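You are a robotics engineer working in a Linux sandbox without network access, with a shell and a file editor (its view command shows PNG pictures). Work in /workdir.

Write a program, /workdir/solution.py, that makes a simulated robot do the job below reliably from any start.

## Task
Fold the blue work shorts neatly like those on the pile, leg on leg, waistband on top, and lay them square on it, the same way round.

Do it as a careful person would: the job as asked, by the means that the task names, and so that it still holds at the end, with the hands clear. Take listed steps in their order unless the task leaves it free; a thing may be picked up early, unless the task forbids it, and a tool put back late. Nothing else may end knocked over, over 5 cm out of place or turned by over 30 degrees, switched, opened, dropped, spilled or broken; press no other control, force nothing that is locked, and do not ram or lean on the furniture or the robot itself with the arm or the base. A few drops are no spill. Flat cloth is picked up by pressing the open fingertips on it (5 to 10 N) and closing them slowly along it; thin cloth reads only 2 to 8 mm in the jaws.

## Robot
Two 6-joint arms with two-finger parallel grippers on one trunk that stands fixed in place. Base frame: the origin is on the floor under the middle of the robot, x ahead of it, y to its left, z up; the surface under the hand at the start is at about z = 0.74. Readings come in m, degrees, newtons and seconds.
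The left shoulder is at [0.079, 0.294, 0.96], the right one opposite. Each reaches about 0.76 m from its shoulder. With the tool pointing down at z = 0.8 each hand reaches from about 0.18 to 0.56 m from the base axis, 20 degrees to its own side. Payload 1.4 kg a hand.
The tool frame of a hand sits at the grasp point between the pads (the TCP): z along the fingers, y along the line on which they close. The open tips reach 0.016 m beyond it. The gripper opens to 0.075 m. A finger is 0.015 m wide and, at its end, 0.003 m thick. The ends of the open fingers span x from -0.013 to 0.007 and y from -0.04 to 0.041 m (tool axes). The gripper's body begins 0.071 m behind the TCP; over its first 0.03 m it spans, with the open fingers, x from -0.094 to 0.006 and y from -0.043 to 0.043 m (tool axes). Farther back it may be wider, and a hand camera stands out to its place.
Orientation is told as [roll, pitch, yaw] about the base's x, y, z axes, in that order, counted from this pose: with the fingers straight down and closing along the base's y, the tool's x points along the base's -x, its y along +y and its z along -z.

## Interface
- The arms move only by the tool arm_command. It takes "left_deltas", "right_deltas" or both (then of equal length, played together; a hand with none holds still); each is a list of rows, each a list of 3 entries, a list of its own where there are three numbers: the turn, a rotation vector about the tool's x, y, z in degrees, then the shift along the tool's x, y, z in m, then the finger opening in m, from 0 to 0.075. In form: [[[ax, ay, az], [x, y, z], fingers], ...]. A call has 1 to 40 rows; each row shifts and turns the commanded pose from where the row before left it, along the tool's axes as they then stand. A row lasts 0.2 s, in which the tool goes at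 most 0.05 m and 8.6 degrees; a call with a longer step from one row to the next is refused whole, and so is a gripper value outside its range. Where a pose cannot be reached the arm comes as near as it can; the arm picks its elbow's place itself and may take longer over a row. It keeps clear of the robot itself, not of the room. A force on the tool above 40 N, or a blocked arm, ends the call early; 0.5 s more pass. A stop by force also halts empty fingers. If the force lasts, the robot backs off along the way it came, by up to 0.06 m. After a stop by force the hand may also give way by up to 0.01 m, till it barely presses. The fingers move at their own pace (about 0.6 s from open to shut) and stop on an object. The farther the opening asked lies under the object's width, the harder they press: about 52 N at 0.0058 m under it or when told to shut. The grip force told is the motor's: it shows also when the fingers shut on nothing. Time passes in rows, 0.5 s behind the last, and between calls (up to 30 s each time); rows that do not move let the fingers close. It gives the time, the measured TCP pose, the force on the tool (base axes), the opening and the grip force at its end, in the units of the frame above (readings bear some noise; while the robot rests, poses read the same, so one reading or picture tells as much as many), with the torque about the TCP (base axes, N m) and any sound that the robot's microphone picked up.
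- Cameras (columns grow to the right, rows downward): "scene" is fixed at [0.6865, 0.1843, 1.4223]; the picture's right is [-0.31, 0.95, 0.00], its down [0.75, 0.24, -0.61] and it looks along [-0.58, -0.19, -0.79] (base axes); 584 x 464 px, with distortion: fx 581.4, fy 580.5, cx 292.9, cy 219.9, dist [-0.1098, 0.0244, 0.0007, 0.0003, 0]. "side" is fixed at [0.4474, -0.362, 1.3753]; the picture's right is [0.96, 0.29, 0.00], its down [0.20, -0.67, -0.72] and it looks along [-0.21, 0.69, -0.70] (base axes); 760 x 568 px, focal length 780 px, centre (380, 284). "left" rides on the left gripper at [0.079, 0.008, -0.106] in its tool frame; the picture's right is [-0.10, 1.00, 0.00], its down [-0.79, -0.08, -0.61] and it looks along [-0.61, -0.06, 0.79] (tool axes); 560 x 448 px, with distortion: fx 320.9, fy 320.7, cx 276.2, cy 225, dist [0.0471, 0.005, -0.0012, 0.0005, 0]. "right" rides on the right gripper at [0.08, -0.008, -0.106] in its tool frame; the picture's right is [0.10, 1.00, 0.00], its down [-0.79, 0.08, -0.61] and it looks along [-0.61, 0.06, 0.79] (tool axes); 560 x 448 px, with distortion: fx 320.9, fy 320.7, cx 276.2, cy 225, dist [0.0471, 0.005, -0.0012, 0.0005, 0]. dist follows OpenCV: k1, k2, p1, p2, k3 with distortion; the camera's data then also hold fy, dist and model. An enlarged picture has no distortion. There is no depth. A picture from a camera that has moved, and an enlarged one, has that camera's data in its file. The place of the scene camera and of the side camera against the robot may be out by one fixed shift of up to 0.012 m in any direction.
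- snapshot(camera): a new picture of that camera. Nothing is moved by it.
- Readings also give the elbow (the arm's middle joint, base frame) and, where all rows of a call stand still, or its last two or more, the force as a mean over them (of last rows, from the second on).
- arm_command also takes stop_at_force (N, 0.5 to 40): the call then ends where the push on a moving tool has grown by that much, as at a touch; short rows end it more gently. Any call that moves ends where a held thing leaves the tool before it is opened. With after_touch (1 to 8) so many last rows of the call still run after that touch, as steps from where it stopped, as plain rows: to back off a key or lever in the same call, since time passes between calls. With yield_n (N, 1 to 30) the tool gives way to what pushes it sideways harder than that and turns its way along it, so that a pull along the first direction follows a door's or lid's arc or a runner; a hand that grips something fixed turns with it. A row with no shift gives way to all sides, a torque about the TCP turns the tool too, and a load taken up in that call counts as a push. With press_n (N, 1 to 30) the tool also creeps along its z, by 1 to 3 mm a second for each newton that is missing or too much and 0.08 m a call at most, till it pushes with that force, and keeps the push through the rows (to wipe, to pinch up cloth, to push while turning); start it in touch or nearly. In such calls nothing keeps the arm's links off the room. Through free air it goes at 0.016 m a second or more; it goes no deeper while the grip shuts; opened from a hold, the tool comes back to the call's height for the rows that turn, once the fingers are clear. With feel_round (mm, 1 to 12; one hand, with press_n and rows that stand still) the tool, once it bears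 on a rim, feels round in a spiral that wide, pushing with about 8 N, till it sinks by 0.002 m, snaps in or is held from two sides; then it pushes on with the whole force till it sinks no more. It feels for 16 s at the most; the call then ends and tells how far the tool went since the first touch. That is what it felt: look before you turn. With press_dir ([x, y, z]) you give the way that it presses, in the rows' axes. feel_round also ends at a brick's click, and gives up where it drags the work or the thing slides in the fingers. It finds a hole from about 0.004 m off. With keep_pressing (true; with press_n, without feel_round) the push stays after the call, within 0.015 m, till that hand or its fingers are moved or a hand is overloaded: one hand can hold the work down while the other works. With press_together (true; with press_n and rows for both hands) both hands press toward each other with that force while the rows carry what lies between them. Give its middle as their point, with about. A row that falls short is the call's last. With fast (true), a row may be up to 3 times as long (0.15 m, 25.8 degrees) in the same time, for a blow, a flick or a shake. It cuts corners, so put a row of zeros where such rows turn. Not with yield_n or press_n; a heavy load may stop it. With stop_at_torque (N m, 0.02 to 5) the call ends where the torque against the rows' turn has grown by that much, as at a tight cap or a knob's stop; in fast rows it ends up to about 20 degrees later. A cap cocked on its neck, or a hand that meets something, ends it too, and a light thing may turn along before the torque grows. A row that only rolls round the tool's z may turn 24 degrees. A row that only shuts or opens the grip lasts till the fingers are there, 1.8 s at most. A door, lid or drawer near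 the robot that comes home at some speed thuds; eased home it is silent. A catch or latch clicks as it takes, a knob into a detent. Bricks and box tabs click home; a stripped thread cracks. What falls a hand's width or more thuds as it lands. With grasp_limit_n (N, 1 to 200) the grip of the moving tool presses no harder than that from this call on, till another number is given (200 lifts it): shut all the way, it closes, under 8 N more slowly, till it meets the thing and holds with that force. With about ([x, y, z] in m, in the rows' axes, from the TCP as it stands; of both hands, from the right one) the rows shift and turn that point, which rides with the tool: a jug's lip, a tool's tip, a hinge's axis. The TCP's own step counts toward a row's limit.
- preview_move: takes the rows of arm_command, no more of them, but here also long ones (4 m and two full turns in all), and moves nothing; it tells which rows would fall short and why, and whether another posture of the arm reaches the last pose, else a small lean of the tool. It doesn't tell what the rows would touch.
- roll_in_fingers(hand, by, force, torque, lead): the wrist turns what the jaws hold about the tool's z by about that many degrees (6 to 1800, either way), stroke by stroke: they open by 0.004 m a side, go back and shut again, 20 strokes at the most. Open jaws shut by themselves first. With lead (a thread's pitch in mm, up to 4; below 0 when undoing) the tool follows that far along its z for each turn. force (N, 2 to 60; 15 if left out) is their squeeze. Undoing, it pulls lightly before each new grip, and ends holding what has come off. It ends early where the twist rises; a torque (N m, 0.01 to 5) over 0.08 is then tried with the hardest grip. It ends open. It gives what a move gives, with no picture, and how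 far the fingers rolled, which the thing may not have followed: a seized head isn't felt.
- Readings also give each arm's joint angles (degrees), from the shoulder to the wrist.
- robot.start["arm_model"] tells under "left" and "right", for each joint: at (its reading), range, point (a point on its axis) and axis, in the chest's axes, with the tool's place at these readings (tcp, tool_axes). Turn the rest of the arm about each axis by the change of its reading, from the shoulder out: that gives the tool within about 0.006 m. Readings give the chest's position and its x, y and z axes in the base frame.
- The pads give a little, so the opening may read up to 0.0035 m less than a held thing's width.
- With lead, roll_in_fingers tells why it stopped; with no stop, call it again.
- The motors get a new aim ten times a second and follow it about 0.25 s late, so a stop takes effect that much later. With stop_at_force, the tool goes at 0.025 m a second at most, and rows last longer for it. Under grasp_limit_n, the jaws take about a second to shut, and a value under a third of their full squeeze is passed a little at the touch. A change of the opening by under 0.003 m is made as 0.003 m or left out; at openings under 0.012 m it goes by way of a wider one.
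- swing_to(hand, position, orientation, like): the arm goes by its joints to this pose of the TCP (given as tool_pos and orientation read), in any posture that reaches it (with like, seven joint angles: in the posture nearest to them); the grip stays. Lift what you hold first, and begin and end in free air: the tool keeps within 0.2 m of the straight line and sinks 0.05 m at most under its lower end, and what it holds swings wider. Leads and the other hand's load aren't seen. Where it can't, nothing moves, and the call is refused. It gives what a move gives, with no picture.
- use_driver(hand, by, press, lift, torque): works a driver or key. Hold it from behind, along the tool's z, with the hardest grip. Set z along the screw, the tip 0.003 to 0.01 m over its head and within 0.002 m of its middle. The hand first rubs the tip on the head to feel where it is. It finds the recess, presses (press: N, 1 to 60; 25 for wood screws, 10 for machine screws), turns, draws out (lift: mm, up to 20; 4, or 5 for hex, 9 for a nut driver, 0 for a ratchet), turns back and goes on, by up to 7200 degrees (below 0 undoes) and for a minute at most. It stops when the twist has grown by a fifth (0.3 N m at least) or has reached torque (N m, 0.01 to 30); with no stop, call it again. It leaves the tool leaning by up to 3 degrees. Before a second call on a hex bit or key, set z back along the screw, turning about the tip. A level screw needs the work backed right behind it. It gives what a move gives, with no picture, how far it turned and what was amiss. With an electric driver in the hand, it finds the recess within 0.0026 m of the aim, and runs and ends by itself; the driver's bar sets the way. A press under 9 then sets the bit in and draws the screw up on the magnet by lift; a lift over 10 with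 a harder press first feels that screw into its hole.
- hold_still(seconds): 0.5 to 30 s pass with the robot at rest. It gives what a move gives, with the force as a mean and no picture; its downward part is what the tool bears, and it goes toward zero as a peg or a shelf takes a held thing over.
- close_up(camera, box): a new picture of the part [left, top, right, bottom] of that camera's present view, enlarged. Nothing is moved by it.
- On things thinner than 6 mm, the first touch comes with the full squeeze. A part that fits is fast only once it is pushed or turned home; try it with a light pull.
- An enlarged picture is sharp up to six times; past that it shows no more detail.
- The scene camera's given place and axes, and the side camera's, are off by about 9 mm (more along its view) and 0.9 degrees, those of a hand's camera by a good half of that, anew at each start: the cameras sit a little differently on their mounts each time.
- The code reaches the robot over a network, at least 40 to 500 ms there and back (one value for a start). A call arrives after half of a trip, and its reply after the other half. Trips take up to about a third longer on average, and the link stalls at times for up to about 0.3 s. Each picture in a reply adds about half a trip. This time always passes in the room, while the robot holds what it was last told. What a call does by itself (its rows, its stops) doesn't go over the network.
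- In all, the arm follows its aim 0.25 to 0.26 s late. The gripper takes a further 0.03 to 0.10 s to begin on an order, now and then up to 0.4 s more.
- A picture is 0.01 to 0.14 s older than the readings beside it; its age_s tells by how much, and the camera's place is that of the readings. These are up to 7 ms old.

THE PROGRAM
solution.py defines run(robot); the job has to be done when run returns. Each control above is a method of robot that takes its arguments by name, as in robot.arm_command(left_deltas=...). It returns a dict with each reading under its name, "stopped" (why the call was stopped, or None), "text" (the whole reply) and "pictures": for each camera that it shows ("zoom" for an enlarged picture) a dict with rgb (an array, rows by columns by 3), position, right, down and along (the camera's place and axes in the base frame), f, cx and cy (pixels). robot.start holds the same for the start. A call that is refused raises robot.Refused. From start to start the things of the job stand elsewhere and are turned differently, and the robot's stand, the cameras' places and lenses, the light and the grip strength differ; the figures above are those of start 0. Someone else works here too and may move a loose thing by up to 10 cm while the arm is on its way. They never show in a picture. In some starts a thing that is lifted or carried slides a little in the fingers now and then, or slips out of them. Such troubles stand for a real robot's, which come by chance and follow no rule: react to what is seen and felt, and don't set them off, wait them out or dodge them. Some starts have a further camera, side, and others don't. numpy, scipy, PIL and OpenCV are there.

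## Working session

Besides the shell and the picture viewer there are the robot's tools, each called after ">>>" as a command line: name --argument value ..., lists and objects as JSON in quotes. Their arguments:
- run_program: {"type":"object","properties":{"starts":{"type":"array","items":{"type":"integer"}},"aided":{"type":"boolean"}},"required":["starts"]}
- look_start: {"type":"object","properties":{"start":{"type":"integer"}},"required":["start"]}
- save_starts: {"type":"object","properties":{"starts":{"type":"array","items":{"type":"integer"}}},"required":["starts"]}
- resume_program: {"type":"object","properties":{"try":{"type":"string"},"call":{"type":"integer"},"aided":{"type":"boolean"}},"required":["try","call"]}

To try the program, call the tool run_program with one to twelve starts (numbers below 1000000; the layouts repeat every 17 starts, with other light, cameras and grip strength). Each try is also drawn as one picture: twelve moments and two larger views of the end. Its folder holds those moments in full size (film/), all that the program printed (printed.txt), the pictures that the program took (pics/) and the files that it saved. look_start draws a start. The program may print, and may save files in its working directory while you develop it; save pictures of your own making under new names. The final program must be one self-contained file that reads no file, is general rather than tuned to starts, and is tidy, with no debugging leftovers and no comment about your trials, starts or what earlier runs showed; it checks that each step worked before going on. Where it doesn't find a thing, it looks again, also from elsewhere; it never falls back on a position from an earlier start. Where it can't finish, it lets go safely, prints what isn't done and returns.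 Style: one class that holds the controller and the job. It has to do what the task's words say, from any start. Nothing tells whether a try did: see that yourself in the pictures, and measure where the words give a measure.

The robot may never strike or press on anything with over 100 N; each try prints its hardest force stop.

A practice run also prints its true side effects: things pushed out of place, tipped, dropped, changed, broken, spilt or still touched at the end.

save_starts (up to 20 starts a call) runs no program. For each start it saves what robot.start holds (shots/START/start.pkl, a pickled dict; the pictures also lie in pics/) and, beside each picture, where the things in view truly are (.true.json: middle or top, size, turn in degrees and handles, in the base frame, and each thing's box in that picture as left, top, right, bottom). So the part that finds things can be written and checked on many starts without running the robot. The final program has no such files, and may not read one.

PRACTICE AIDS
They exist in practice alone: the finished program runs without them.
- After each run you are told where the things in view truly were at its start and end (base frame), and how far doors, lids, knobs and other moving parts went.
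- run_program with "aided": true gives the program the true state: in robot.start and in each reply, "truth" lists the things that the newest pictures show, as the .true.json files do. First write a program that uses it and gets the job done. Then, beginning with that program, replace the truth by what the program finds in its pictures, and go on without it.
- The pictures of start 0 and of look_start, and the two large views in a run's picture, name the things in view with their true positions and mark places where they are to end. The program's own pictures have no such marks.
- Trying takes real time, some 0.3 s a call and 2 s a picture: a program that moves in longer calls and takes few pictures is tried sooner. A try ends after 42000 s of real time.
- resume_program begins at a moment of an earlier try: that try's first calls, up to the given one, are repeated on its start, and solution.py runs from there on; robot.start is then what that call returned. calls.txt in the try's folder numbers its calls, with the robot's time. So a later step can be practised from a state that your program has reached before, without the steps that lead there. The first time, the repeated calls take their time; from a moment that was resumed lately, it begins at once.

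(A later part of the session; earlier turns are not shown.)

View /workdir/tmp/m_scene.png

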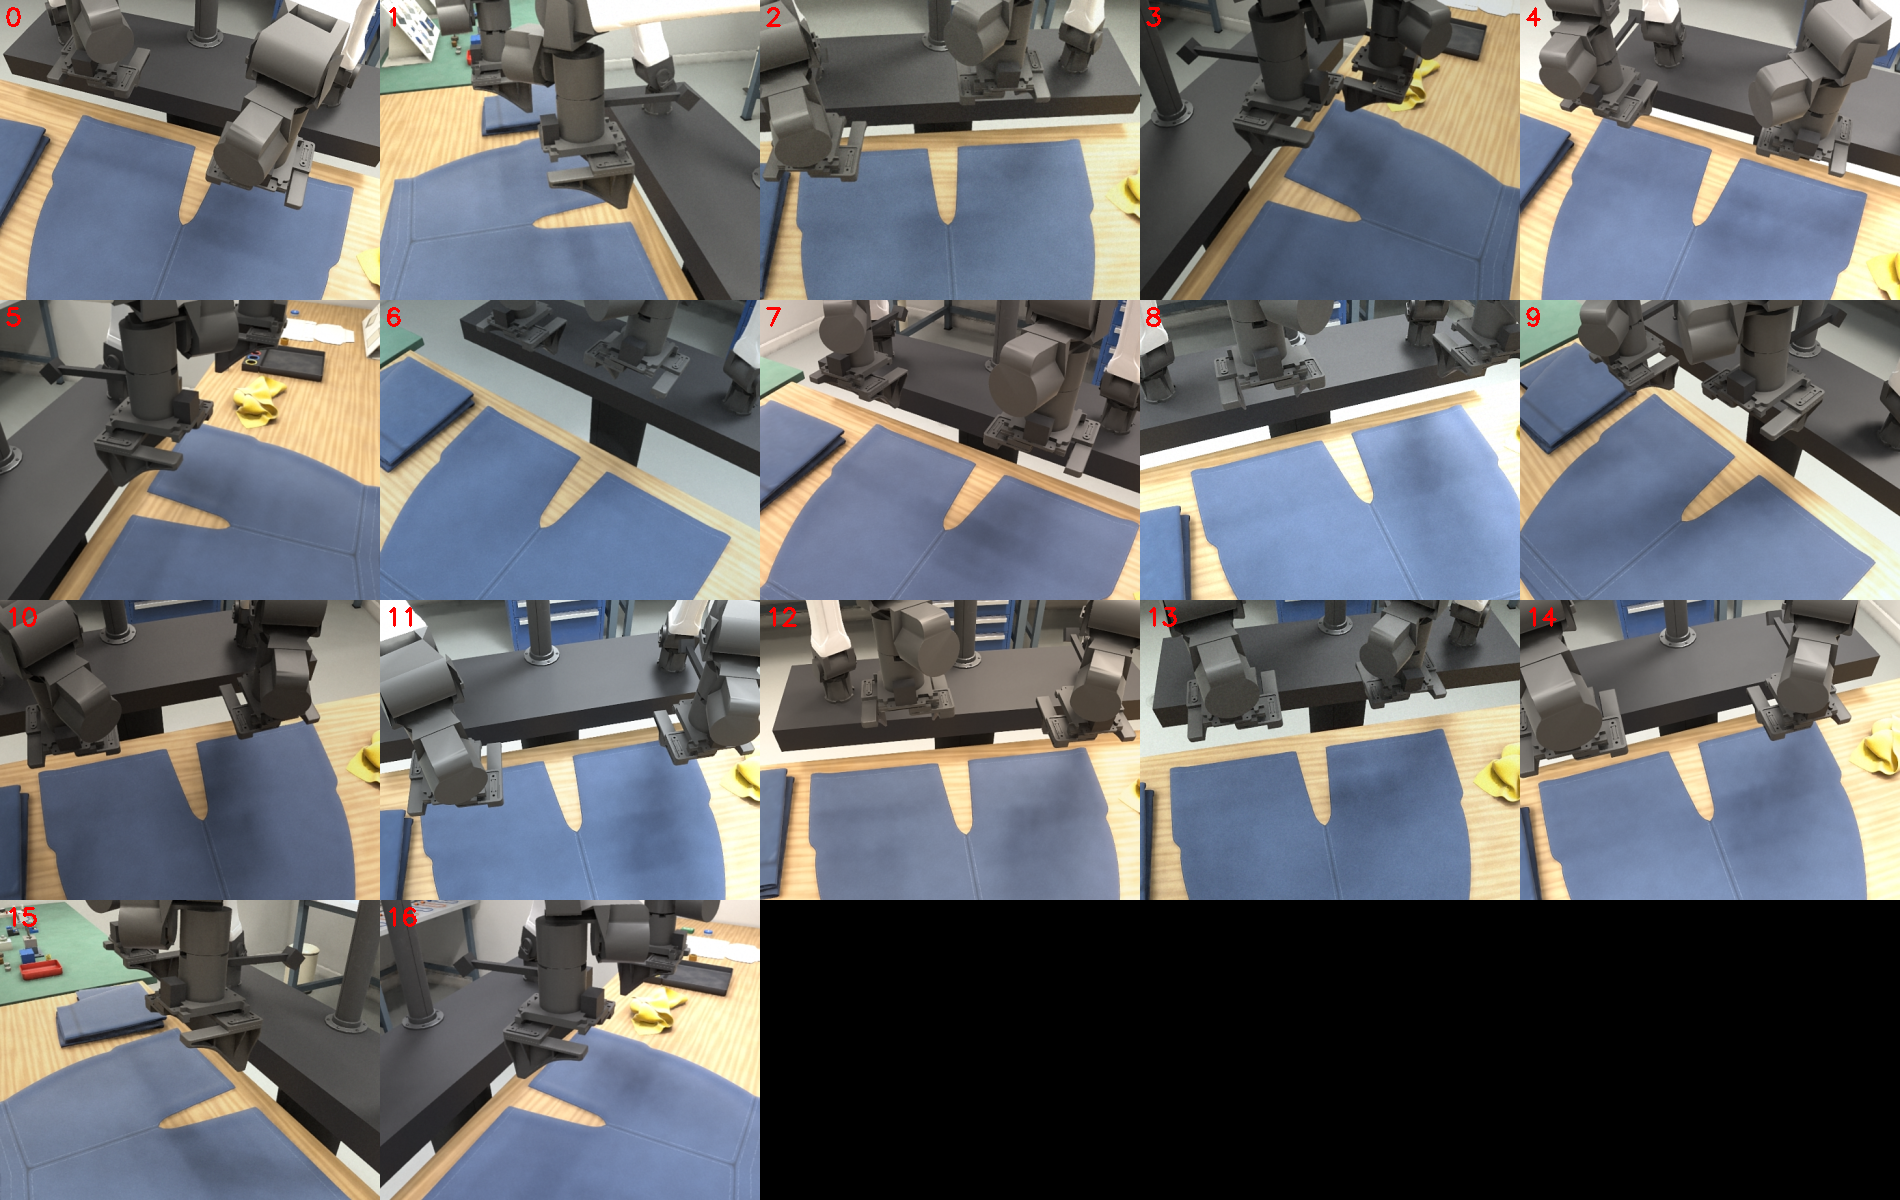

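View /workdir/tmp/m_side.png

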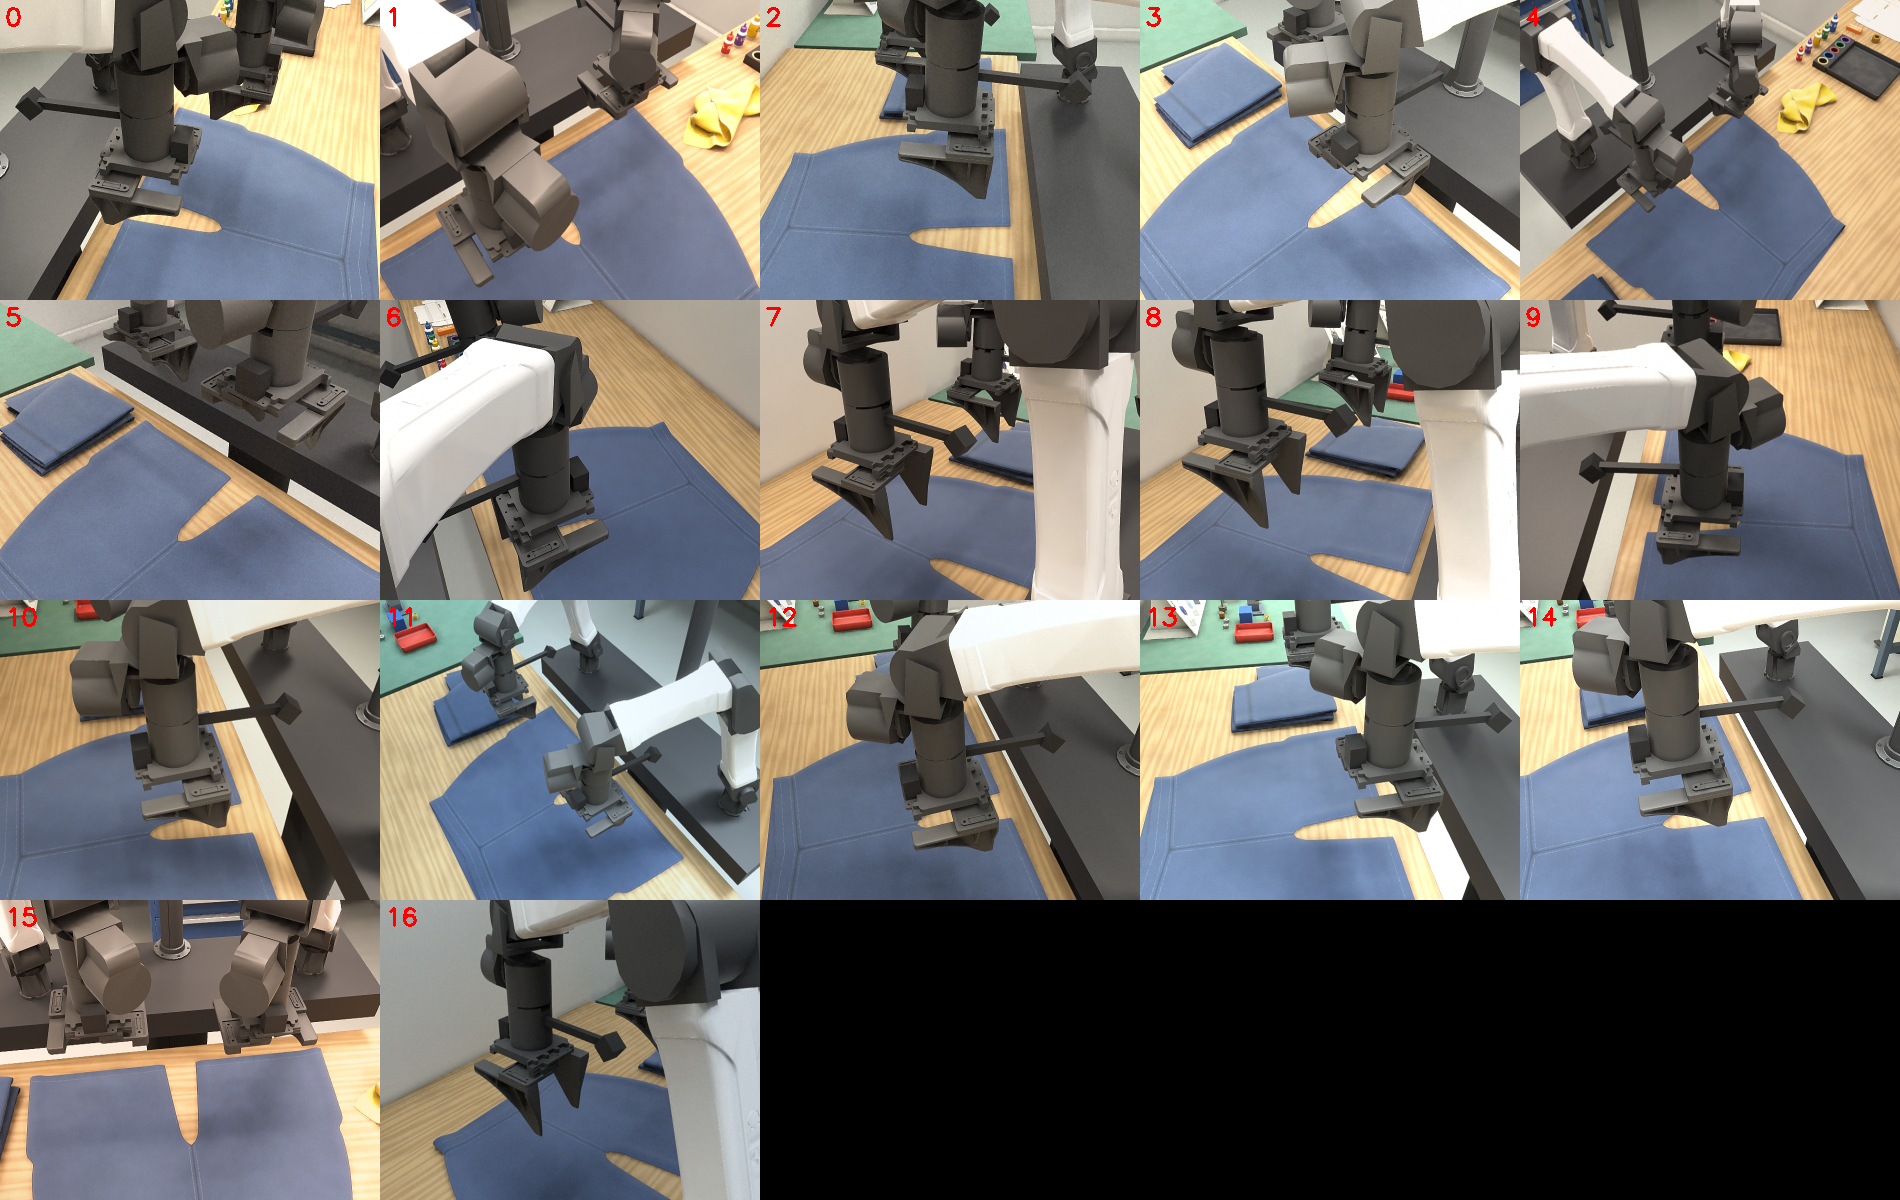

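View /workdir/tmp/m_right.png

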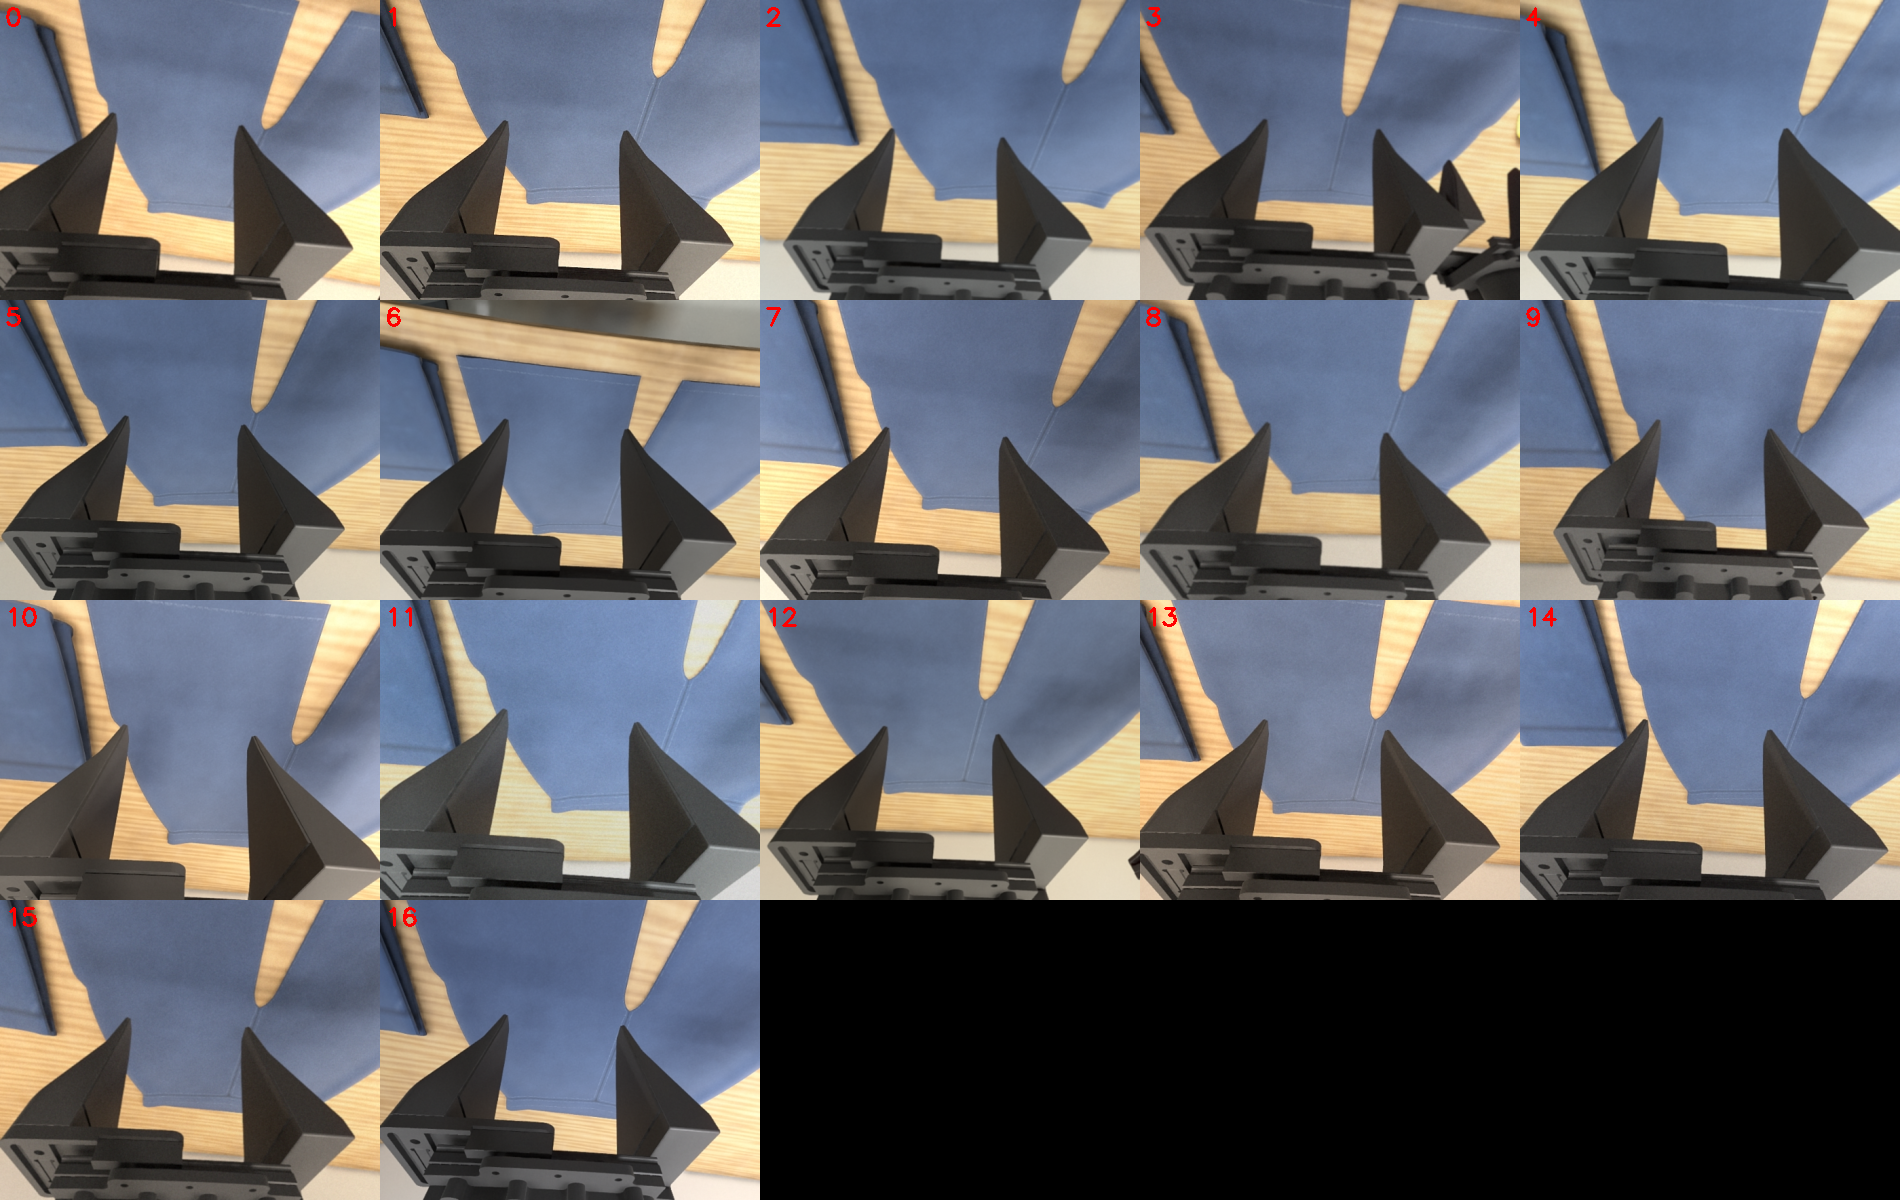

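```bash
cd /workdir; cat > tmp/crop.py <<'E'
import pickle,cv2,numpy as np
out=[]
for s,c,b in [(3,'side',(0,60,320,300)),(5,'side',(0,100,320,340)),(15,'scene',(50,90,290,270)),(13,'side',(130,80,450,320))]:
    d=pickle.load(open(f'shots/{s}/start.pkl','rb'))
    im=d['pictures'][c]['rgb'][b[1]:b[3],b[0]:b[2],::-1]
    out.append(cv2.resize(im,(880,660),interpolation=cv2.INTER_CUBIC))
cv2.imwrite('tmp/a.png',np.vstack([np.hstack(out[:2]),np.hstack(out[2:])]))
E
python3 tmp/crop.py
```

```text
(no output)
```

View /workdir/tmp/a.png

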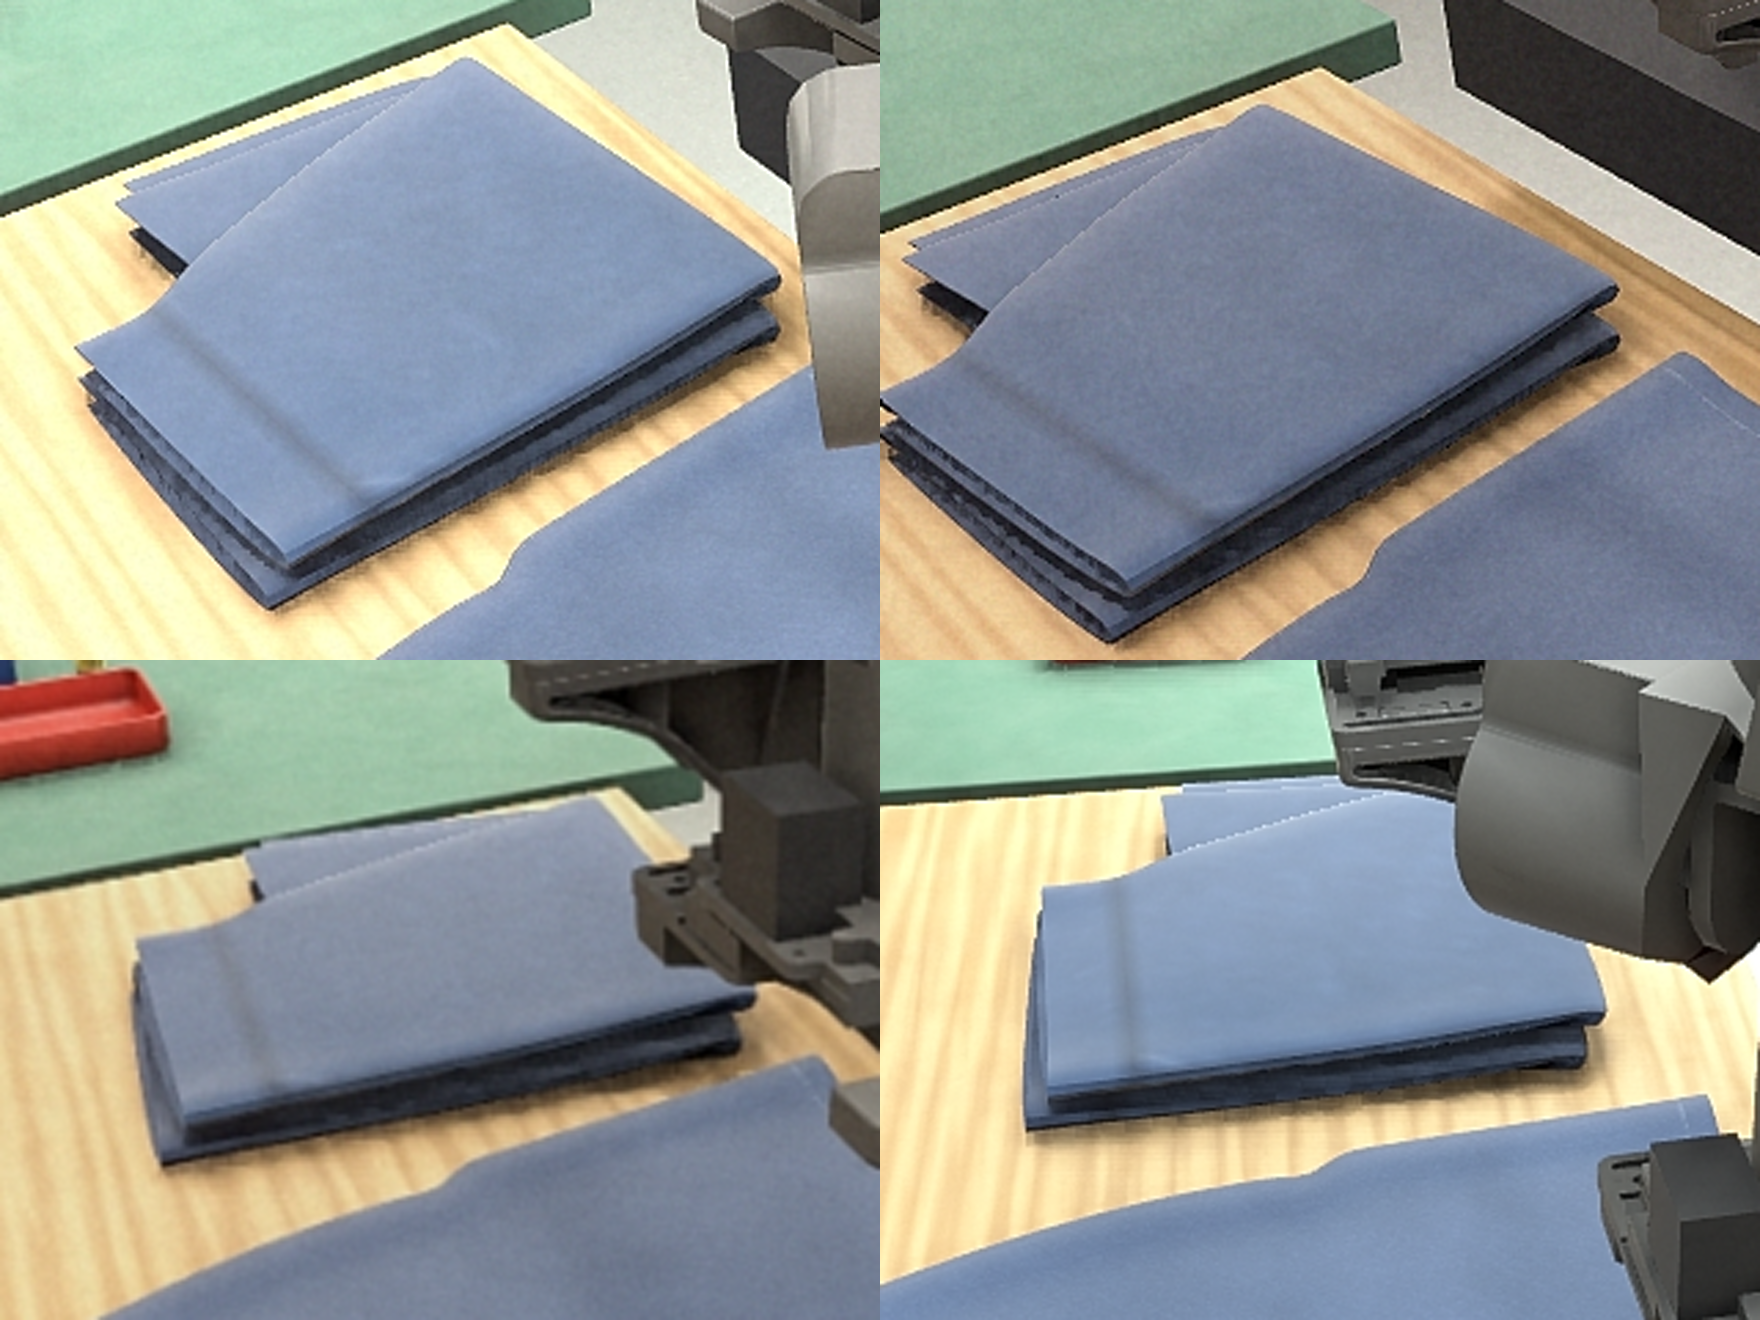

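```bash
cd /workdir; mkdir -p dev; cat > dev/lib0.py <<'E'
import numpy as np, cv2, pickle, time
from scipy.spatial.transform import Rotation as Rot
DOWN = np.diag([-1., 1., -1.])
def rpy(o): return Rot.from_euler('xyz', o, degrees=True).as_matrix() @ DOWN
def to_rpy(R): return Rot.from_matrix(R @ DOWN).as_euler('xyz', degrees=True)
def aim(yaw=0., tilt=0., azim=None):
    """Tool turned by yaw about the vertical, then leant so that the fingers point towards azim."""
    a = np.radians(yaw if azim is None else azim)
    ax = np.array([np.sin(a), -np.cos(a), 0.])
    return Rot.from_rotvec(ax*np.radians(tilt)).as_matrix() @ Rot.from_euler('z', yaw, degrees=True).as_matrix() @ DOWN
class Arm:
    def __init__(s, model, chest):
        k=[0,1,3,4,5,6]
        s.at=np.array(model['at'])[k]; s.rng=np.array(model['range'])[k]
        s.pt=np.array(model['point'])[k]+chest; s.ax=np.array(model['axis'])[k]
        s.ax/=np.linalg.norm(s.ax,axis=1)[:,None]
        s.tcp=np.array(model['tcp'])+chest; s.R=Rot.from_matrix(np.array(model['tool_axes']).T).as_matrix()
    def fk(s,q,full=False):
        R=np.eye(3);t=np.zeros(3);P=[];A=[]
        Rs=Rot.from_rotvec(s.ax*np.radians(q-s.at)[:,None]).as_matrix()
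        for i in range(6):
            P.append(R@s.pt[i]+t);A.append(R@s.ax[i])
            t=t+R@(s.pt[i]-Rs[i]@s.pt[i]);R=R@Rs[i]
        p=R@s.tcp+t
        return (p,R@s.R,np.array(P),np.array(A)) if full else (p,R@s.R)
    def ik(s,p,R,q=None,n=60):
        q=(s.at if q is None else q).copy()
        for _ in range(n):
            a,B,P,A=s.fk(q,True)
            e=np.r_[p-a,0.2*Rot.from_matrix(R@B.T).as_rotvec()]
            if np.linalg.norm(e)<2e-4: break
            J=np.vstack([np.cross(A,a-P).T,0.2*A.T])
            d=np.degrees(np.linalg.solve(J.T@J+1e-4*np.eye(6),J.T@e))
            d*=min(1,15/np.abs(d).max())
            q=np.clip(q+d,s.rng[:,0],s.rng[:,1])
        return q,np.linalg.norm(e)
class Ctl:
    def __init__(s,robot):
        s.r=robot; s.last=robot.start; s.log=[]
        s.cmd={h:s.pose(h) for h in('left','right')}
        s.grip={h:s.last[h+'_grip_width'] for h in('left','right')}
        for h in s.grip:
            if s.grip[h]<0.012: s.grip[h]=0.
        s.n=0
    def pose(s,h): return np.array(s.last[h+'_tool_pos']),rpy(s.last[h+'_orientation'])
    def show(s,tag=''):
        o=s.last
        for h in('left','right'):
            print(tag,'t=%.1f'%o['time_s'],h,'cmd',np.round(s.cmd[h][0],4),np.round(to_rpy(s.cmd[h][1]),1),'pos',o[h+'_tool_pos'],o[h+'_orientation'],'F',o[h+'_wrist_force'],'w',o[h+'_grip_width'],o[h+'_gripper_force'],'q',o[h+'_joint angles'],o['stopped'])
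    def send(s,paths,**kw):
        n=max(len(v) for v in paths.values())
        for i in range(0,n,40):
            args={}
            for h,v in paths.items():
                rows=[];p,R=s.cmd[h]
                for (p2,R2,g) in v[i:i+40]:
                    rows.append([Rot.from_matrix(R.T@R2).as_rotvec(degrees=True).tolist(),(R.T@(p2-p)).tolist(),float(g)]);p,R=p2,R2
                args[h+'_deltas']=rows;s.cmd[h]=(p,R);s.grip[h]=g
            s.last=s.r.arm_command(**args,**kw)
            if s.last['stopped']: break
        return s.last
    def move(s,speed=0.04,turn=7.,n=1,hold=0,**kw):
        goals={h:kw.pop(h) for h in('left','right') if h in kw}
        G={}
        for h,g in goals.items():
            p0,R0=s.cmd[h];g=list(g)+[None]*(3-len(g))
            p=p0 if g[0] is None else np.array(g[0],float);R=R0 if g[1] is None else g[1];w=s.grip[h] if g[2] is None else g[2]
            rv=Rot.from_matrix(R0.T@R).as_rotvec();G[h]=(p0,R0,s.grip[h],p,rv,w)
            n=max(n,int(np.ceil(np.linalg.norm(p-p0)/speed)),int(np.ceil(np.degrees(np.linalg.norm(rv))/turn)))
        ts=list(np.arange(1,n+1)/n)+[1.]*hold
        return s.send({h:[(p0+(p-p0)*t,R0@Rot.from_rotvec(rv*t).as_matrix(),w0+(w-w0)*t) for t in ts] for h,(p0,R0,w0,p,rv,w) in G.items()},**kw)
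    def snap(s,*cams):
        out=[]
        for c in cams:
            try: o=s.r.snapshot(camera=c)
            except s.r.Refused: continue
            out.append(o['pictures'][c])
            s.log.append(dict(cam=c,pic=o['pictures'][c],read={k:v for k,v in s.last.items() if k!='pictures'},truth=o.get('truth')))
        return out
    def save(s): pickle.dump(s.log,open('log.pkl','wb'))
E
cat > dev/e1.py <<'E'
def run(robot):
    c=Ctl(robot); c.show('start')
    print(robot.start.get('truth'))
    o=c.move(left=([0.30,0.25,1.15],aim(0,0)),right=([0.30,-0.35,1.15],aim(0,0)))
    print(o['text']); print(o.keys(), o['pictures'].keys()); print(o.get('truth'))
    c.show('a'); c.snap('left','right','scene')
    for i in range(3):
        c.move(left=(None,),right=(None,)); c.show('still')
    c.move(left=([0.36,0.25,1.15],aim(0,15)),right=([0.36,-0.35,1.15],aim(0,15))); c.show('b'); c.snap('left','right')
    c.move(left=([0.30,0.25,1.05],aim(0,-15)),right=([0.30,-0.4,1.05],aim(0,-15))); c.show('c'); c.snap('left','right')
    c.move(left=([0.35,0.25,1.2],aim(-60,20,0)),right=([0.35,-0.3,1.2],aim(60,20,0))); c.show('d'); c.snap('left','right')
    c.move(left=([0.35,0.3,0.85],aim(0,0)),right=([0.35,-0.1,0.85],aim(0,0))); c.show('e'); c.snap('left','right')
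    c.move(left=([0.35,0.3,0.78],aim(0,0))); c.show('f')
    o=c.move(left=([0.35,0.3,0.74],aim(0,0)),stop_at_force=6); c.show('g'); print(o['text']); c.snap('left')
    o=c.move(left=(None,),n=5,press_n=7); c.show('h'); print(o['text'])
    o=c.move(left=(None,None,0.),n=10,press_n=7); c.show('i'); print(o['text']); c.snap('left','scene','side')
    o=c.move(left=(c.cmd['left'][0]+[0,0,0.06],),speed=0.015); c.show('j'); print(o['text']); c.snap('left','scene','side');print(o.get('truth'))
    o=c.move(left=(c.cmd['left'][0]+[0,0,0.1],),speed=0.015); c.show('j'); c.snap('left','scene','side');print(o.get('truth'))
    c.save()
E
cat dev/lib0.py dev/e1.py > solution.py
```

```text
(no output)
```

>>> run_program --starts '[0]' --aided true

```text
start 0: the program ran to its end; ended at 31 s after 35 calls; force stops 2, the hardest at 51 N; side effects: work shorts is still touched; picture: runs/003_start0/film.png
truly, at the start (base frame, m): blue work shorts middle [0.433, 0.09, 0.743], its own corners (two of the hem, then the upper outer ends) [[0.195, 0.407, 0.746], [0.195, -0.227, 0.746], [0.675, -0.108, 0.747], [0.674, 0.285, 0.751]], the middle of its top edge [0.675, 0.09, 0.742], 100% lying open; yellow duster middle [0.342, 0.558, 0.756], its own corners [[0.371, 0.53, 0.743], [0.343, 0.424, 0.741], [0.267, 0.576, 0.766], [0.403, 0.657, 0.741]], 28% lying open; folded blue shorts middle [0.419, -0.413, 0.764], turned -84.0 degrees; folded blue shorts middle [0.424, -0.407, 0.748], turned -87.0 degrees
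truly, at the end (base frame, m): blue work shorts middle [0.422, 0.135, 0.778], its own corners (two of the hem, then the upper outer ends) [[0.253, 0.292, 0.741], [0.183, -0.142, 0.744], [0.652, -0.029, 0.745], [0.555, 0.345, 0.748]], the middle of its top edge [0.644, 0.17, 0.742], 68% lying open; yellow duster middle [0.342, 0.558, 0.756], its own corners [[0.371, 0.53, 0.743], [0.343, 0.424, 0.741], [0.267, 0.576, 0.766], [0.403, 0.657, 0.741]], 28% lying open
0.0, 56.0, 60.4, 92.1, 46.1] None
time_s: 28.1
left_tool_pos: [0.3768, 0.2575, 0.8119]
left_orientation: [0.7, -1.4, -6.8]
left_wrist_force: [1.6, -0.1, -3.1]
left_moment: [-0.04, -0.03, -0.03]
left_grip_width: 0.0053
left_gripper_force: 10.2
left_joint angles: [7.9, 28.8, 0.0, 108.2, 41.7, 90.8, 1.1]
left_elbow: [0.2061, 0.2801, 1.1909]
right_tool_pos: [0.3248, 0.0887, 0.77]
right_orientation: [-1.2, -1.7, 6.6]
right_wrist_force: [0.9, 0.5, -1.0]
right_moment: [0.02, 0.02, -0.01]
right_grip_width: 0.075
right_gripper_force: 0.0
right_joint angles: [52.6, 63.2, 0.0, 56.0, 60.4, 92.1, 46.1]
right_elbow: [0.2152, -0.0971, 1.0791]
left joints allow a turn about the tool's z of: [40.0, -90.0]
chest position: [-0.0001, -0.0001, 0.9601]
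chest axes: [[1.0, 0.0, 0.0], [0.0, 1.0, 0.0], [0.0, 0.0, 1.0]]
stops so far: 2, the hardest at 51 N
[{'name': 'blue work shorts', 'centre': [0.428, 0.111, 0.751], 'corners': [[0.194, -0.196, 0.745], [0.656, -0.084, 0.745], [0.65, 0.31, 0.749], [0.232, 0.394, 0.745]], 'top_z': 0.825, 'own_corners': [[0.232, 0.394, 0.745], [0.194, -0.196, 0.745], [0.656, -0.084, 0.745], [0.65, 0.31, 0.749]], 'lies_open': 0.89, 'neck': [0.665, 0.115, 0.742]}, {'name': 'yellow duster', 'centre': [0.342, 0.558, 0.756], 'corners': [[0.325, 0.656, 0.772], [0.343, 0.424, 0.741], [0.389, 0.457, 0.746], [0.416, 0.662, 0.752]], 'top_z': 0.787, 'own_corners': [[0.371, 0.53, 0.743], [0.343, 0.424, 0.741], [0.267, 0.576, 0.766], [0.403, 0.657, 0.741]], 'lies_open': 0.28}]
j t=30.4 left cmd [0.35 0.3  0.9 ] [0. 0. 0.] pos [0.376, 0.2533, 0.9097] [0.4, -1.3, -6.8] F [0.0, -0.9, -4.9] w 0.0055 9.8 q [8.4, 20.4, 0.0, 96.3, 62.0, 90.5, 1.6] None
j t=30.4 right cmd [ 0.35 -0.1   0.85] [-0.  0.  0.] pos [0.3262, 0.0914, 0.7696] [-0.5, -2.1, 6.6] F [0.8, 1.6, 0.5] w 0.075 0.1 q [52.6, 63.2, 0.0, 56.0, 59.7, 91.9, 46.1] None
[{'name': 'blue work shorts', 'centre': [0.422, 0.135, 0.778], 'corners': [[0.253, 0.294, 0.741], [0.183, -0.142, 0.744], [0.652, -0.029, 0.745], [0.555, 0.345, 0.748]], 'top_z': 0.921, 'own_corners': [[0.253, 0.294, 0.741], [0.183, -0.142, 0.744], [0.652, -0.029, 0.745], [0.555, 0.345, 0.748]], 'lies_open': 0.68, 'neck': [0.644, 0.17, 0.742]}, {'name': 'yellow duster', 'centre': [0.342, 0.558, 0.756], 'corners': [[0.325, 0.656, 0.772], [0.343, 0.424, 0.741], [0.389, 0.457, 0.746], [0.416, 0.662, 0.752]], 'top_z': 0.787, 'own_corners': [[0.371, 0.53, 0.743], [0.343, 0.424, 0.741], [0.267, 0.576, 0.766], [0.403, 0.657, 0.741]], 'lies_open': 0.28}]
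```

```bash
cd /workdir; ls runs/003_start0 runs/003_start0/*/ | head -80; grep -v "^\[{" runs/003_start0/printed.txt | head -90 | cut -c1-260; cat runs/003_start0/calls.txt | cut -c1-200
```

```text
runs/003_start0:
calls.txt
film
film.png
log.pkl
pics
printed.txt
solution.py

runs/003_start0/film/:
00_0s.png
01_1s.png
02_1s.png
03_7s.png
04_13s.png
05_26s.png
06_26s.png
07_26s.png
08_28s.png
09_31s.png
10_31s.png
11_31s.png

runs/003_start0/pics/:
000_left.json
000_left.png
000_right.json
000_right.png
000_scene.json
000_scene.png
000_side.json
000_side.png
002_left.json
002_left.png
003_right.json
003_right.png
004_scene.json
004_scene.png
009_left.json
009_left.png
010_right.json
010_right.png
013_left.json
013_left.png
014_right.json
014_right.png
016_left.json
016_left.png
017_right.json
017_right.png
020_left.json
020_left.png
021_right.json
021_right.png
024_left.json
024_left.png
028_left.json
028_left.png
029_scene.json
029_scene.png
030_side.json
030_side.png
032_left.json
032_left.png
033_scene.json
033_scene.png
034_side.json
034_side.png
036_left.json
036_left.png
037_scene.json
037_scene.png
038_side.json
038_side.png
start t=0.0 left cmd [0.3408 0.1992 0.9529] [-0.3 -0.2 -0.3] pos [0.3408, 0.1992, 0.9529] [-0.3, -0.2, -0.3] F [-0.5, 0.7, 0.6] w 0.075 0.0 q [17.1, 14.9, 0.0, 93.8, 71.1, 89.7, 16.9] None
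start t=0.0 right cmd [ 0.2662 -0.0639  0.9922] [ 0.1 -0.3  0.4] pos [0.2662, -0.0639, 0.9922] [0.1, -0.3, 0.4] F [-0.6, -0.5, -0.7] w 0.075 0.1 q [43.4, 15.7, 0.0, 83.8, 80.2, 90.2, 43.1] None
time_s: 1.2
left_tool_pos: [0.3273, 0.2159, 1.017]
left_orientation: [-0.3, 0.0, -0.1]
left_wrist_force: [-0.6, -0.2, -2.9]
left_moment: [-0.04, -0.03, 0.04]
left_grip_width: 0.075
left_gripper_force: 0.0
left_joint angles: [15.0, 11.5, 0.0, 83.5, 84.9, 89.7, 15.0]
left_elbow: [0.1301, 0.2809, 1.219]
right_tool_pos: [0.2762, -0.14, 1.0318]
right_orientation: [-0.1, -0.4, 0.1]
right_wrist_force: [-1.2, -0.6, -1.4]
right_moment: [-0.04, -0.05, -0.02]
right_grip_width: 0.075
right_gripper_force: 0.0
right_joint angles: [31.8, 8.1, 0.0, 84.0, 87.6, 90.3, 31.7]
right_elbow: [0.1089, -0.2702, 1.2212]
right hand out of reach, approached as far as the arm can: row 3 (row 3: joint 4 at its end (1 is at the shoulder); short by 0.023 m and 0.0 degrees)
left joints allow a turn about the tool's z of: [140.0, -100.0]
right joints allow a turn about the tool's z of: [90.0, -160.0]
chest position: [-0.0001, -0.0001, 0.9601]
chest axes: [[1.0, 0.0, 0.0], [0.0, 1.0, 0.0], [0.0, 0.0, 1.0]]
dict_keys(['stopped', 'text', 'time_s', 'left_tool_pos', 'left_orientation', 'left_wrist_force', 'left_moment', 'left_grip_width', 'left_gripper_force', 'left_joint angles', 'left_elbow', 'right_tool_pos', 'right_orientation', 'right_wrist_force', 'right_momen
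a t=1.2 left cmd [0.3  0.25 1.15] [0. 0. 0.] pos [0.3273, 0.2159, 1.017] [-0.3, 0.0, -0.1] F [-0.6, -0.2, -2.9] w 0.075 0.0 q [15.0, 11.5, 0.0, 83.5, 84.9, 89.7, 15.0] None
a t=1.2 right cmd [ 0.3  -0.35  1.15] [-0.  0. -0.] pos [0.2762, -0.14, 1.0318] [-0.1, -0.4, 0.1] F [-1.2, -0.6, -1.4] w 0.075 0.0 q [31.8, 8.1, 0.0, 84.0, 87.6, 90.3, 31.7] None
still t=2.2 left cmd [0.3  0.25 1.15] [0. 0. 0.] pos [0.3274, 0.2159, 1.0171] [-0.3, -0.1, -0.1] F [0.4, -1.7, -2.0] w 0.075 0.1 q [15.0, 11.5, 0.0, 83.5, 84.9, 89.7, 15.0] None
still t=2.2 right cmd [ 0.3  -0.35  1.15] [-0.  0. -0.] pos [0.2762, -0.14, 1.0319] [-0.1, -0.4, 0.1] F [0.8, 0.1, -1.1] w 0.075 0.0 q [31.8, 8.1, 0.0, 84.0, 87.6, 90.3, 31.7] None
still t=3.0 left cmd [0.3  0.25 1.15] [0. 0. 0.] pos [0.3274, 0.2159, 1.0171] [-0.3, -0.1, 0.0] F [0.9, -0.5, -0.9] w 0.075 0.1 q [15.0, 11.5, 0.0, 83.5, 84.9, 89.7, 15.0] None
still t=3.0 right cmd [ 0.3  -0.35  1.15] [-0.  0. -0.] pos [0.2762, -0.1399, 1.0319] [-0.1, -0.4, 0.1] F [0.9, 0.3, -0.4] w 0.075 0.0 q [31.8, 8.1, 0.0, 84.0, 87.6, 90.3, 31.7] None
still t=3.8 left cmd [0.3  0.25 1.15] [0. 0. 0.] pos [0.3275, 0.2159, 1.0172] [-0.3, -0.1, 0.0] F [0.6, 0.0, -1.1] w 0.075 0.0 q [15.0, 11.5, 0.0, 83.4, 84.9, 89.7, 15.0] None
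still t=3.8 right cmd [ 0.3  -0.35  1.15] [-0.  0. -0.] pos [0.2762, -0.1399, 1.0319] [-0.1, -0.4, 0.1] F [1.0, -0.2, 0.3] w 0.075 0.1 q [31.8, 8.1, 0.0, 84.0, 87.6, 90.3, 31.7] None
b t=4.9 left cmd [0.36 0.25 1.15] [ -0. -15.  -0.] pos [0.3858, 0.2151, 1.0178] [-0.6, -14.6, 0.2] F [0.2, 0.1, 0.0] w 0.075 0.1 q [14.3, 10.9, 0.0, 83.2, 71.6, 93.0, 14.0] None
b t=4.9 right cmd [ 0.36 -0.35  1.15] [ -0. -15.  -0.] pos [0.334, -0.1381, 1.0332] [0.1, -15.0, -0.1] F [4.0, 2.0, 2.2] w 0.075 0.0 q [30.6, 7.6, 0.0, 83.4, 75.9, 97.5, 29.8] None
c t=6.9 left cmd [0.3  0.25 1.05] [ 0. 15.  0.] pos [0.3283, 0.2155, 0.9191] [-0.1, 14.5, -0.1] F [-0.6, -0.2, 1.3] w 0.075 0.0 q [13.5, 25.8, 0.0, 91.0, 77.3, 86.6, 13.0] None
c t=6.9 right cmd [ 0.3  -0.4   1.05] [ 0. 15.  0.] pos [0.275, -0.19, 0.9337] [-0.2, 14.5, 0.0] F [0.6, 1.7, 0.8] w 0.075 0.1 q [20.3, 15.7, 0.0, 101.5, 76.5, 85.2, 19.7] None
d t=9.6 left cmd [0.35 0.25 1.2 ] [ 17.5  -9.8 -61.5] pos [0.3764, 0.2175, 1.0672] [17.0, -9.8, -61.3] F [0.5, -0.1, -1.0] w 0.075 0.0 q [23.1, 5.1, 0.0, 80.4, 76.4, 97.5, -37.9] None
d t=9.6 right cmd [ 0.35 -0.3   1.2 ] [-17.5  -9.8  61.5] pos [0.3232, -0.0878, 1.0838] [-17.6, -10.5, 61.4] F [-2.5, -4.1, -4.5] w 0.075 0.1 q [47.8, 15.0, 0.0, 64.4, 86.3, 104.6, -13.9] None
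e t=12.6 left cmd [0.35 0.3  0.85] [ 0.  0. -0.] pos [0.378, 0.2593, 0.7584] [1.1, -1.7, -6.8] F [3.1, 0.1, 0.9] w 0.075 0.0 q [7.8, 35.9, 0.0, 111.5, 30.9, 91.2, 1.0] stopped in row 11 (left hand): the force on the tool passed its limit at 40 N (the readings 
e t=12.6 right cmd [ 0.35 -0.1   0.85] [-0.  0.  0.] pos [0.3251, 0.0895, 0.77] [-1.2, -1.9, 6.6] F [4.8, 5.3, -2.7] w 0.075 0.2 q [52.7, 63.3, 0.0, 55.9, 60.4, 92.2, 46.0] stopped in row 11 (left hand): the force on the tool passed its limit at 40 N (the read
f t=14.0 left cmd [0.35 0.3  0.78] [0. 0. 0.] pos [0.3778, 0.2594, 0.7573] [1.4, -1.1, -6.8] F [1.0, -1.1, 5.8] w 0.075 0.1 q [7.9, 36.5, 0.0, 110.8, 31.6, 91.4, 1.0] stopped in row 2 (left hand): the force on the tool passed its limit at 51 N (the readings ar
f t=14.0 right cmd [ 0.35 -0.1   0.85] [-0.  0.  0.] pos [0.325, 0.0892, 0.7699] [-1.2, -1.8, 6.6] F [1.2, 0.2, -0.5] w 0.075 0.2 q [52.6, 63.3, 0.0, 55.9, 60.4, 92.1, 46.1] stopped in row 2 (left hand): the force on the tool passed its limit at 51 N (the read
g t=15.1 left cmd [0.35 0.3  0.74] [0. 0. 0.] pos [0.378, 0.2592, 0.7578] [1.4, -1.1, -6.8] F [1.3, -1.6, 1.6] w 0.075 0.1 q [7.9, 36.5, 0.0, 110.7, 31.8, 91.4, 1.1] stopped in row 1 (left hand): the force on the tool changed by as much as was asked; the comma
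g t=15.1 right cmd [ 0.35 -0.1   0.85] [-0.  0.  0.] pos [0.3249, 0.089, 0.7697] [-1.2, -1.8, 6.6] F [2.4, 3.2, -0.9] w 0.075 0.0 q [52.6, 63.3, 0.0, 56.0, 60.4, 92.1, 46.1] stopped in row 1 (left hand): the force on the tool changed by as much as was asked; t
time_s: 15.1
left_tool_pos: [0.378, 0.2592, 0.7578]
left_orientation: [1.4, -1.1, -6.8]
left_wrist_force: [1.3, -1.6, 1.6]
left_moment: [0.01, 0.04, -0.03]
left_grip_width: 0.075
left_gripper_force: 0.1
left_joint angles: [7.9, 36.5, 0.0, 110.7, 31.8, 91.4, 1.1]
left_elbow: [0.2351, 0.2759, 1.1721]
right_tool_pos: [0.3249, 0.089, 0.7697]
right_orientation: [-1.2, -1.8, 6.6]
right_wrist_force: [2.4, 3.2, -0.9]
right_moment: [0.0, 0.05, 0.0]
right_grip_width: 0.075
right_gripper_force: 0.0
right_joint angles: [52.6, 63.3, 0.0, 56.0, 60.4, 92.1, 46.1]
right_elbow: [0.2152, -0.0971, 1.0791]
left joints allow a turn about the tool's z of: [30.0, -120.0]
chest position: [-0.0001, -0.0001, 0.9601]
chest axes: [[1.0, 0.0, 0.0], [0.0, 1.0, 0.0], [0.0, 0.0, 1.0]]
stops so far: 2, the hardest at 51 N
stopped in row 1 (left hand): the force on the tool changed by as much as was asked; the commanded pose now lies on the row's line, as far along as the tool got
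h t=16.7 left cmd [0.35 0.3  0.74] [0. 0. 0.] pos [0.3778, 0.2597, 0.7572] [1.4, -1.2, -6.8] F [2.5, 0.1, 9.3] w 0.075 0.0 q [7.8, 36.4, 0.0, 111.0, 31.4, 91.4, 1.0] None
h t=16.7 right cmd [ 0.35 -0.1   0.85] [-0.  0.  0.] pos [0.3249, 0.089, 0.7697] [-1.2, -1.8, 6.6] F [2.5, 2.9, 0.1] w 0.075 0.1 q [52.6, 63.3, 0.0, 56.0, 60.4, 92.1, 46.1] None
time_s: 16.7
left_tool_pos: [0.3778, 0.2597, 0.7572]
left_orientation: [1.4, -1.2, -6.8]
left_wrist_force: [2.5, 0.1, 9.3]
left_mean force: [1.93, -0.76, 8.7]
left_moment: [0.04, -0.03, -0.02]
left_grip_width: 0.075
left_gripper_force: 0.0
left_joint angles: [7.8, 36.4, 0.0, 111.0, 31.4, 91.4, 1.0]
left_elbow: [0.2351, 0.2759, 1.1721]
right_tool_pos: [0.3249, 0.089, 0.7697]
right_orientation: [-1.2, -1.8, 6.6]
right_wrist_force: [2.5, 2.9, 0.1]
right_mean force: [2.13, 2.62, -0.08]
right_moment: [0.0, 0.02, -0.01]
right_grip_width: 0.075
right_gripper_force: 0.1
right_joint angles: [52.6, 63.3, 0.0, 56.0, 60.4, 92.1, 46.1]
right_elbow: [0.2152, -0.0971, 1.0791]
left joints allow a turn about the tool's z of: [30.0, -120.0]
chest position: [-0.0002, -0.0002, 0.9601]
1 1.2 s arm_command
2 1.3 s snapshot
3 1.4 s snapshot
4 1.4 s snapshot
5 2.2 s arm_command
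6 3.0 s arm_command
7 3.8 s arm_command
8 4.9 s arm_command
9 5.0 s snapshot
10 5.1 s snapshot
11 6.9 s arm_command
12 6.9 s snapshot
13 7.0 s snapshot
14 9.6 s arm_command
15 9.7 s snapshot
16 9.8 s snapshot
17 12.6 s arm_command
18 12.7 s snapshot
19 12.8 s snapshot
20 14.0 s arm_command
21 15.1 s arm_command
22 15.1 s snapshot
23 16.7 s arm_command
24 26.3 s arm_command
25 26.3 s snapshot
26 26.4 s snapshot
27 26.5 s snapshot
28 28.1 s arm_command
29 28.2 s snapshot
30 28.3 s snapshot
31 28.4 s snapshot
32 30.4 s arm_command
33 30.4 s snapshot
34 30.5 s snapshot
35 30.6 s snapshot
```

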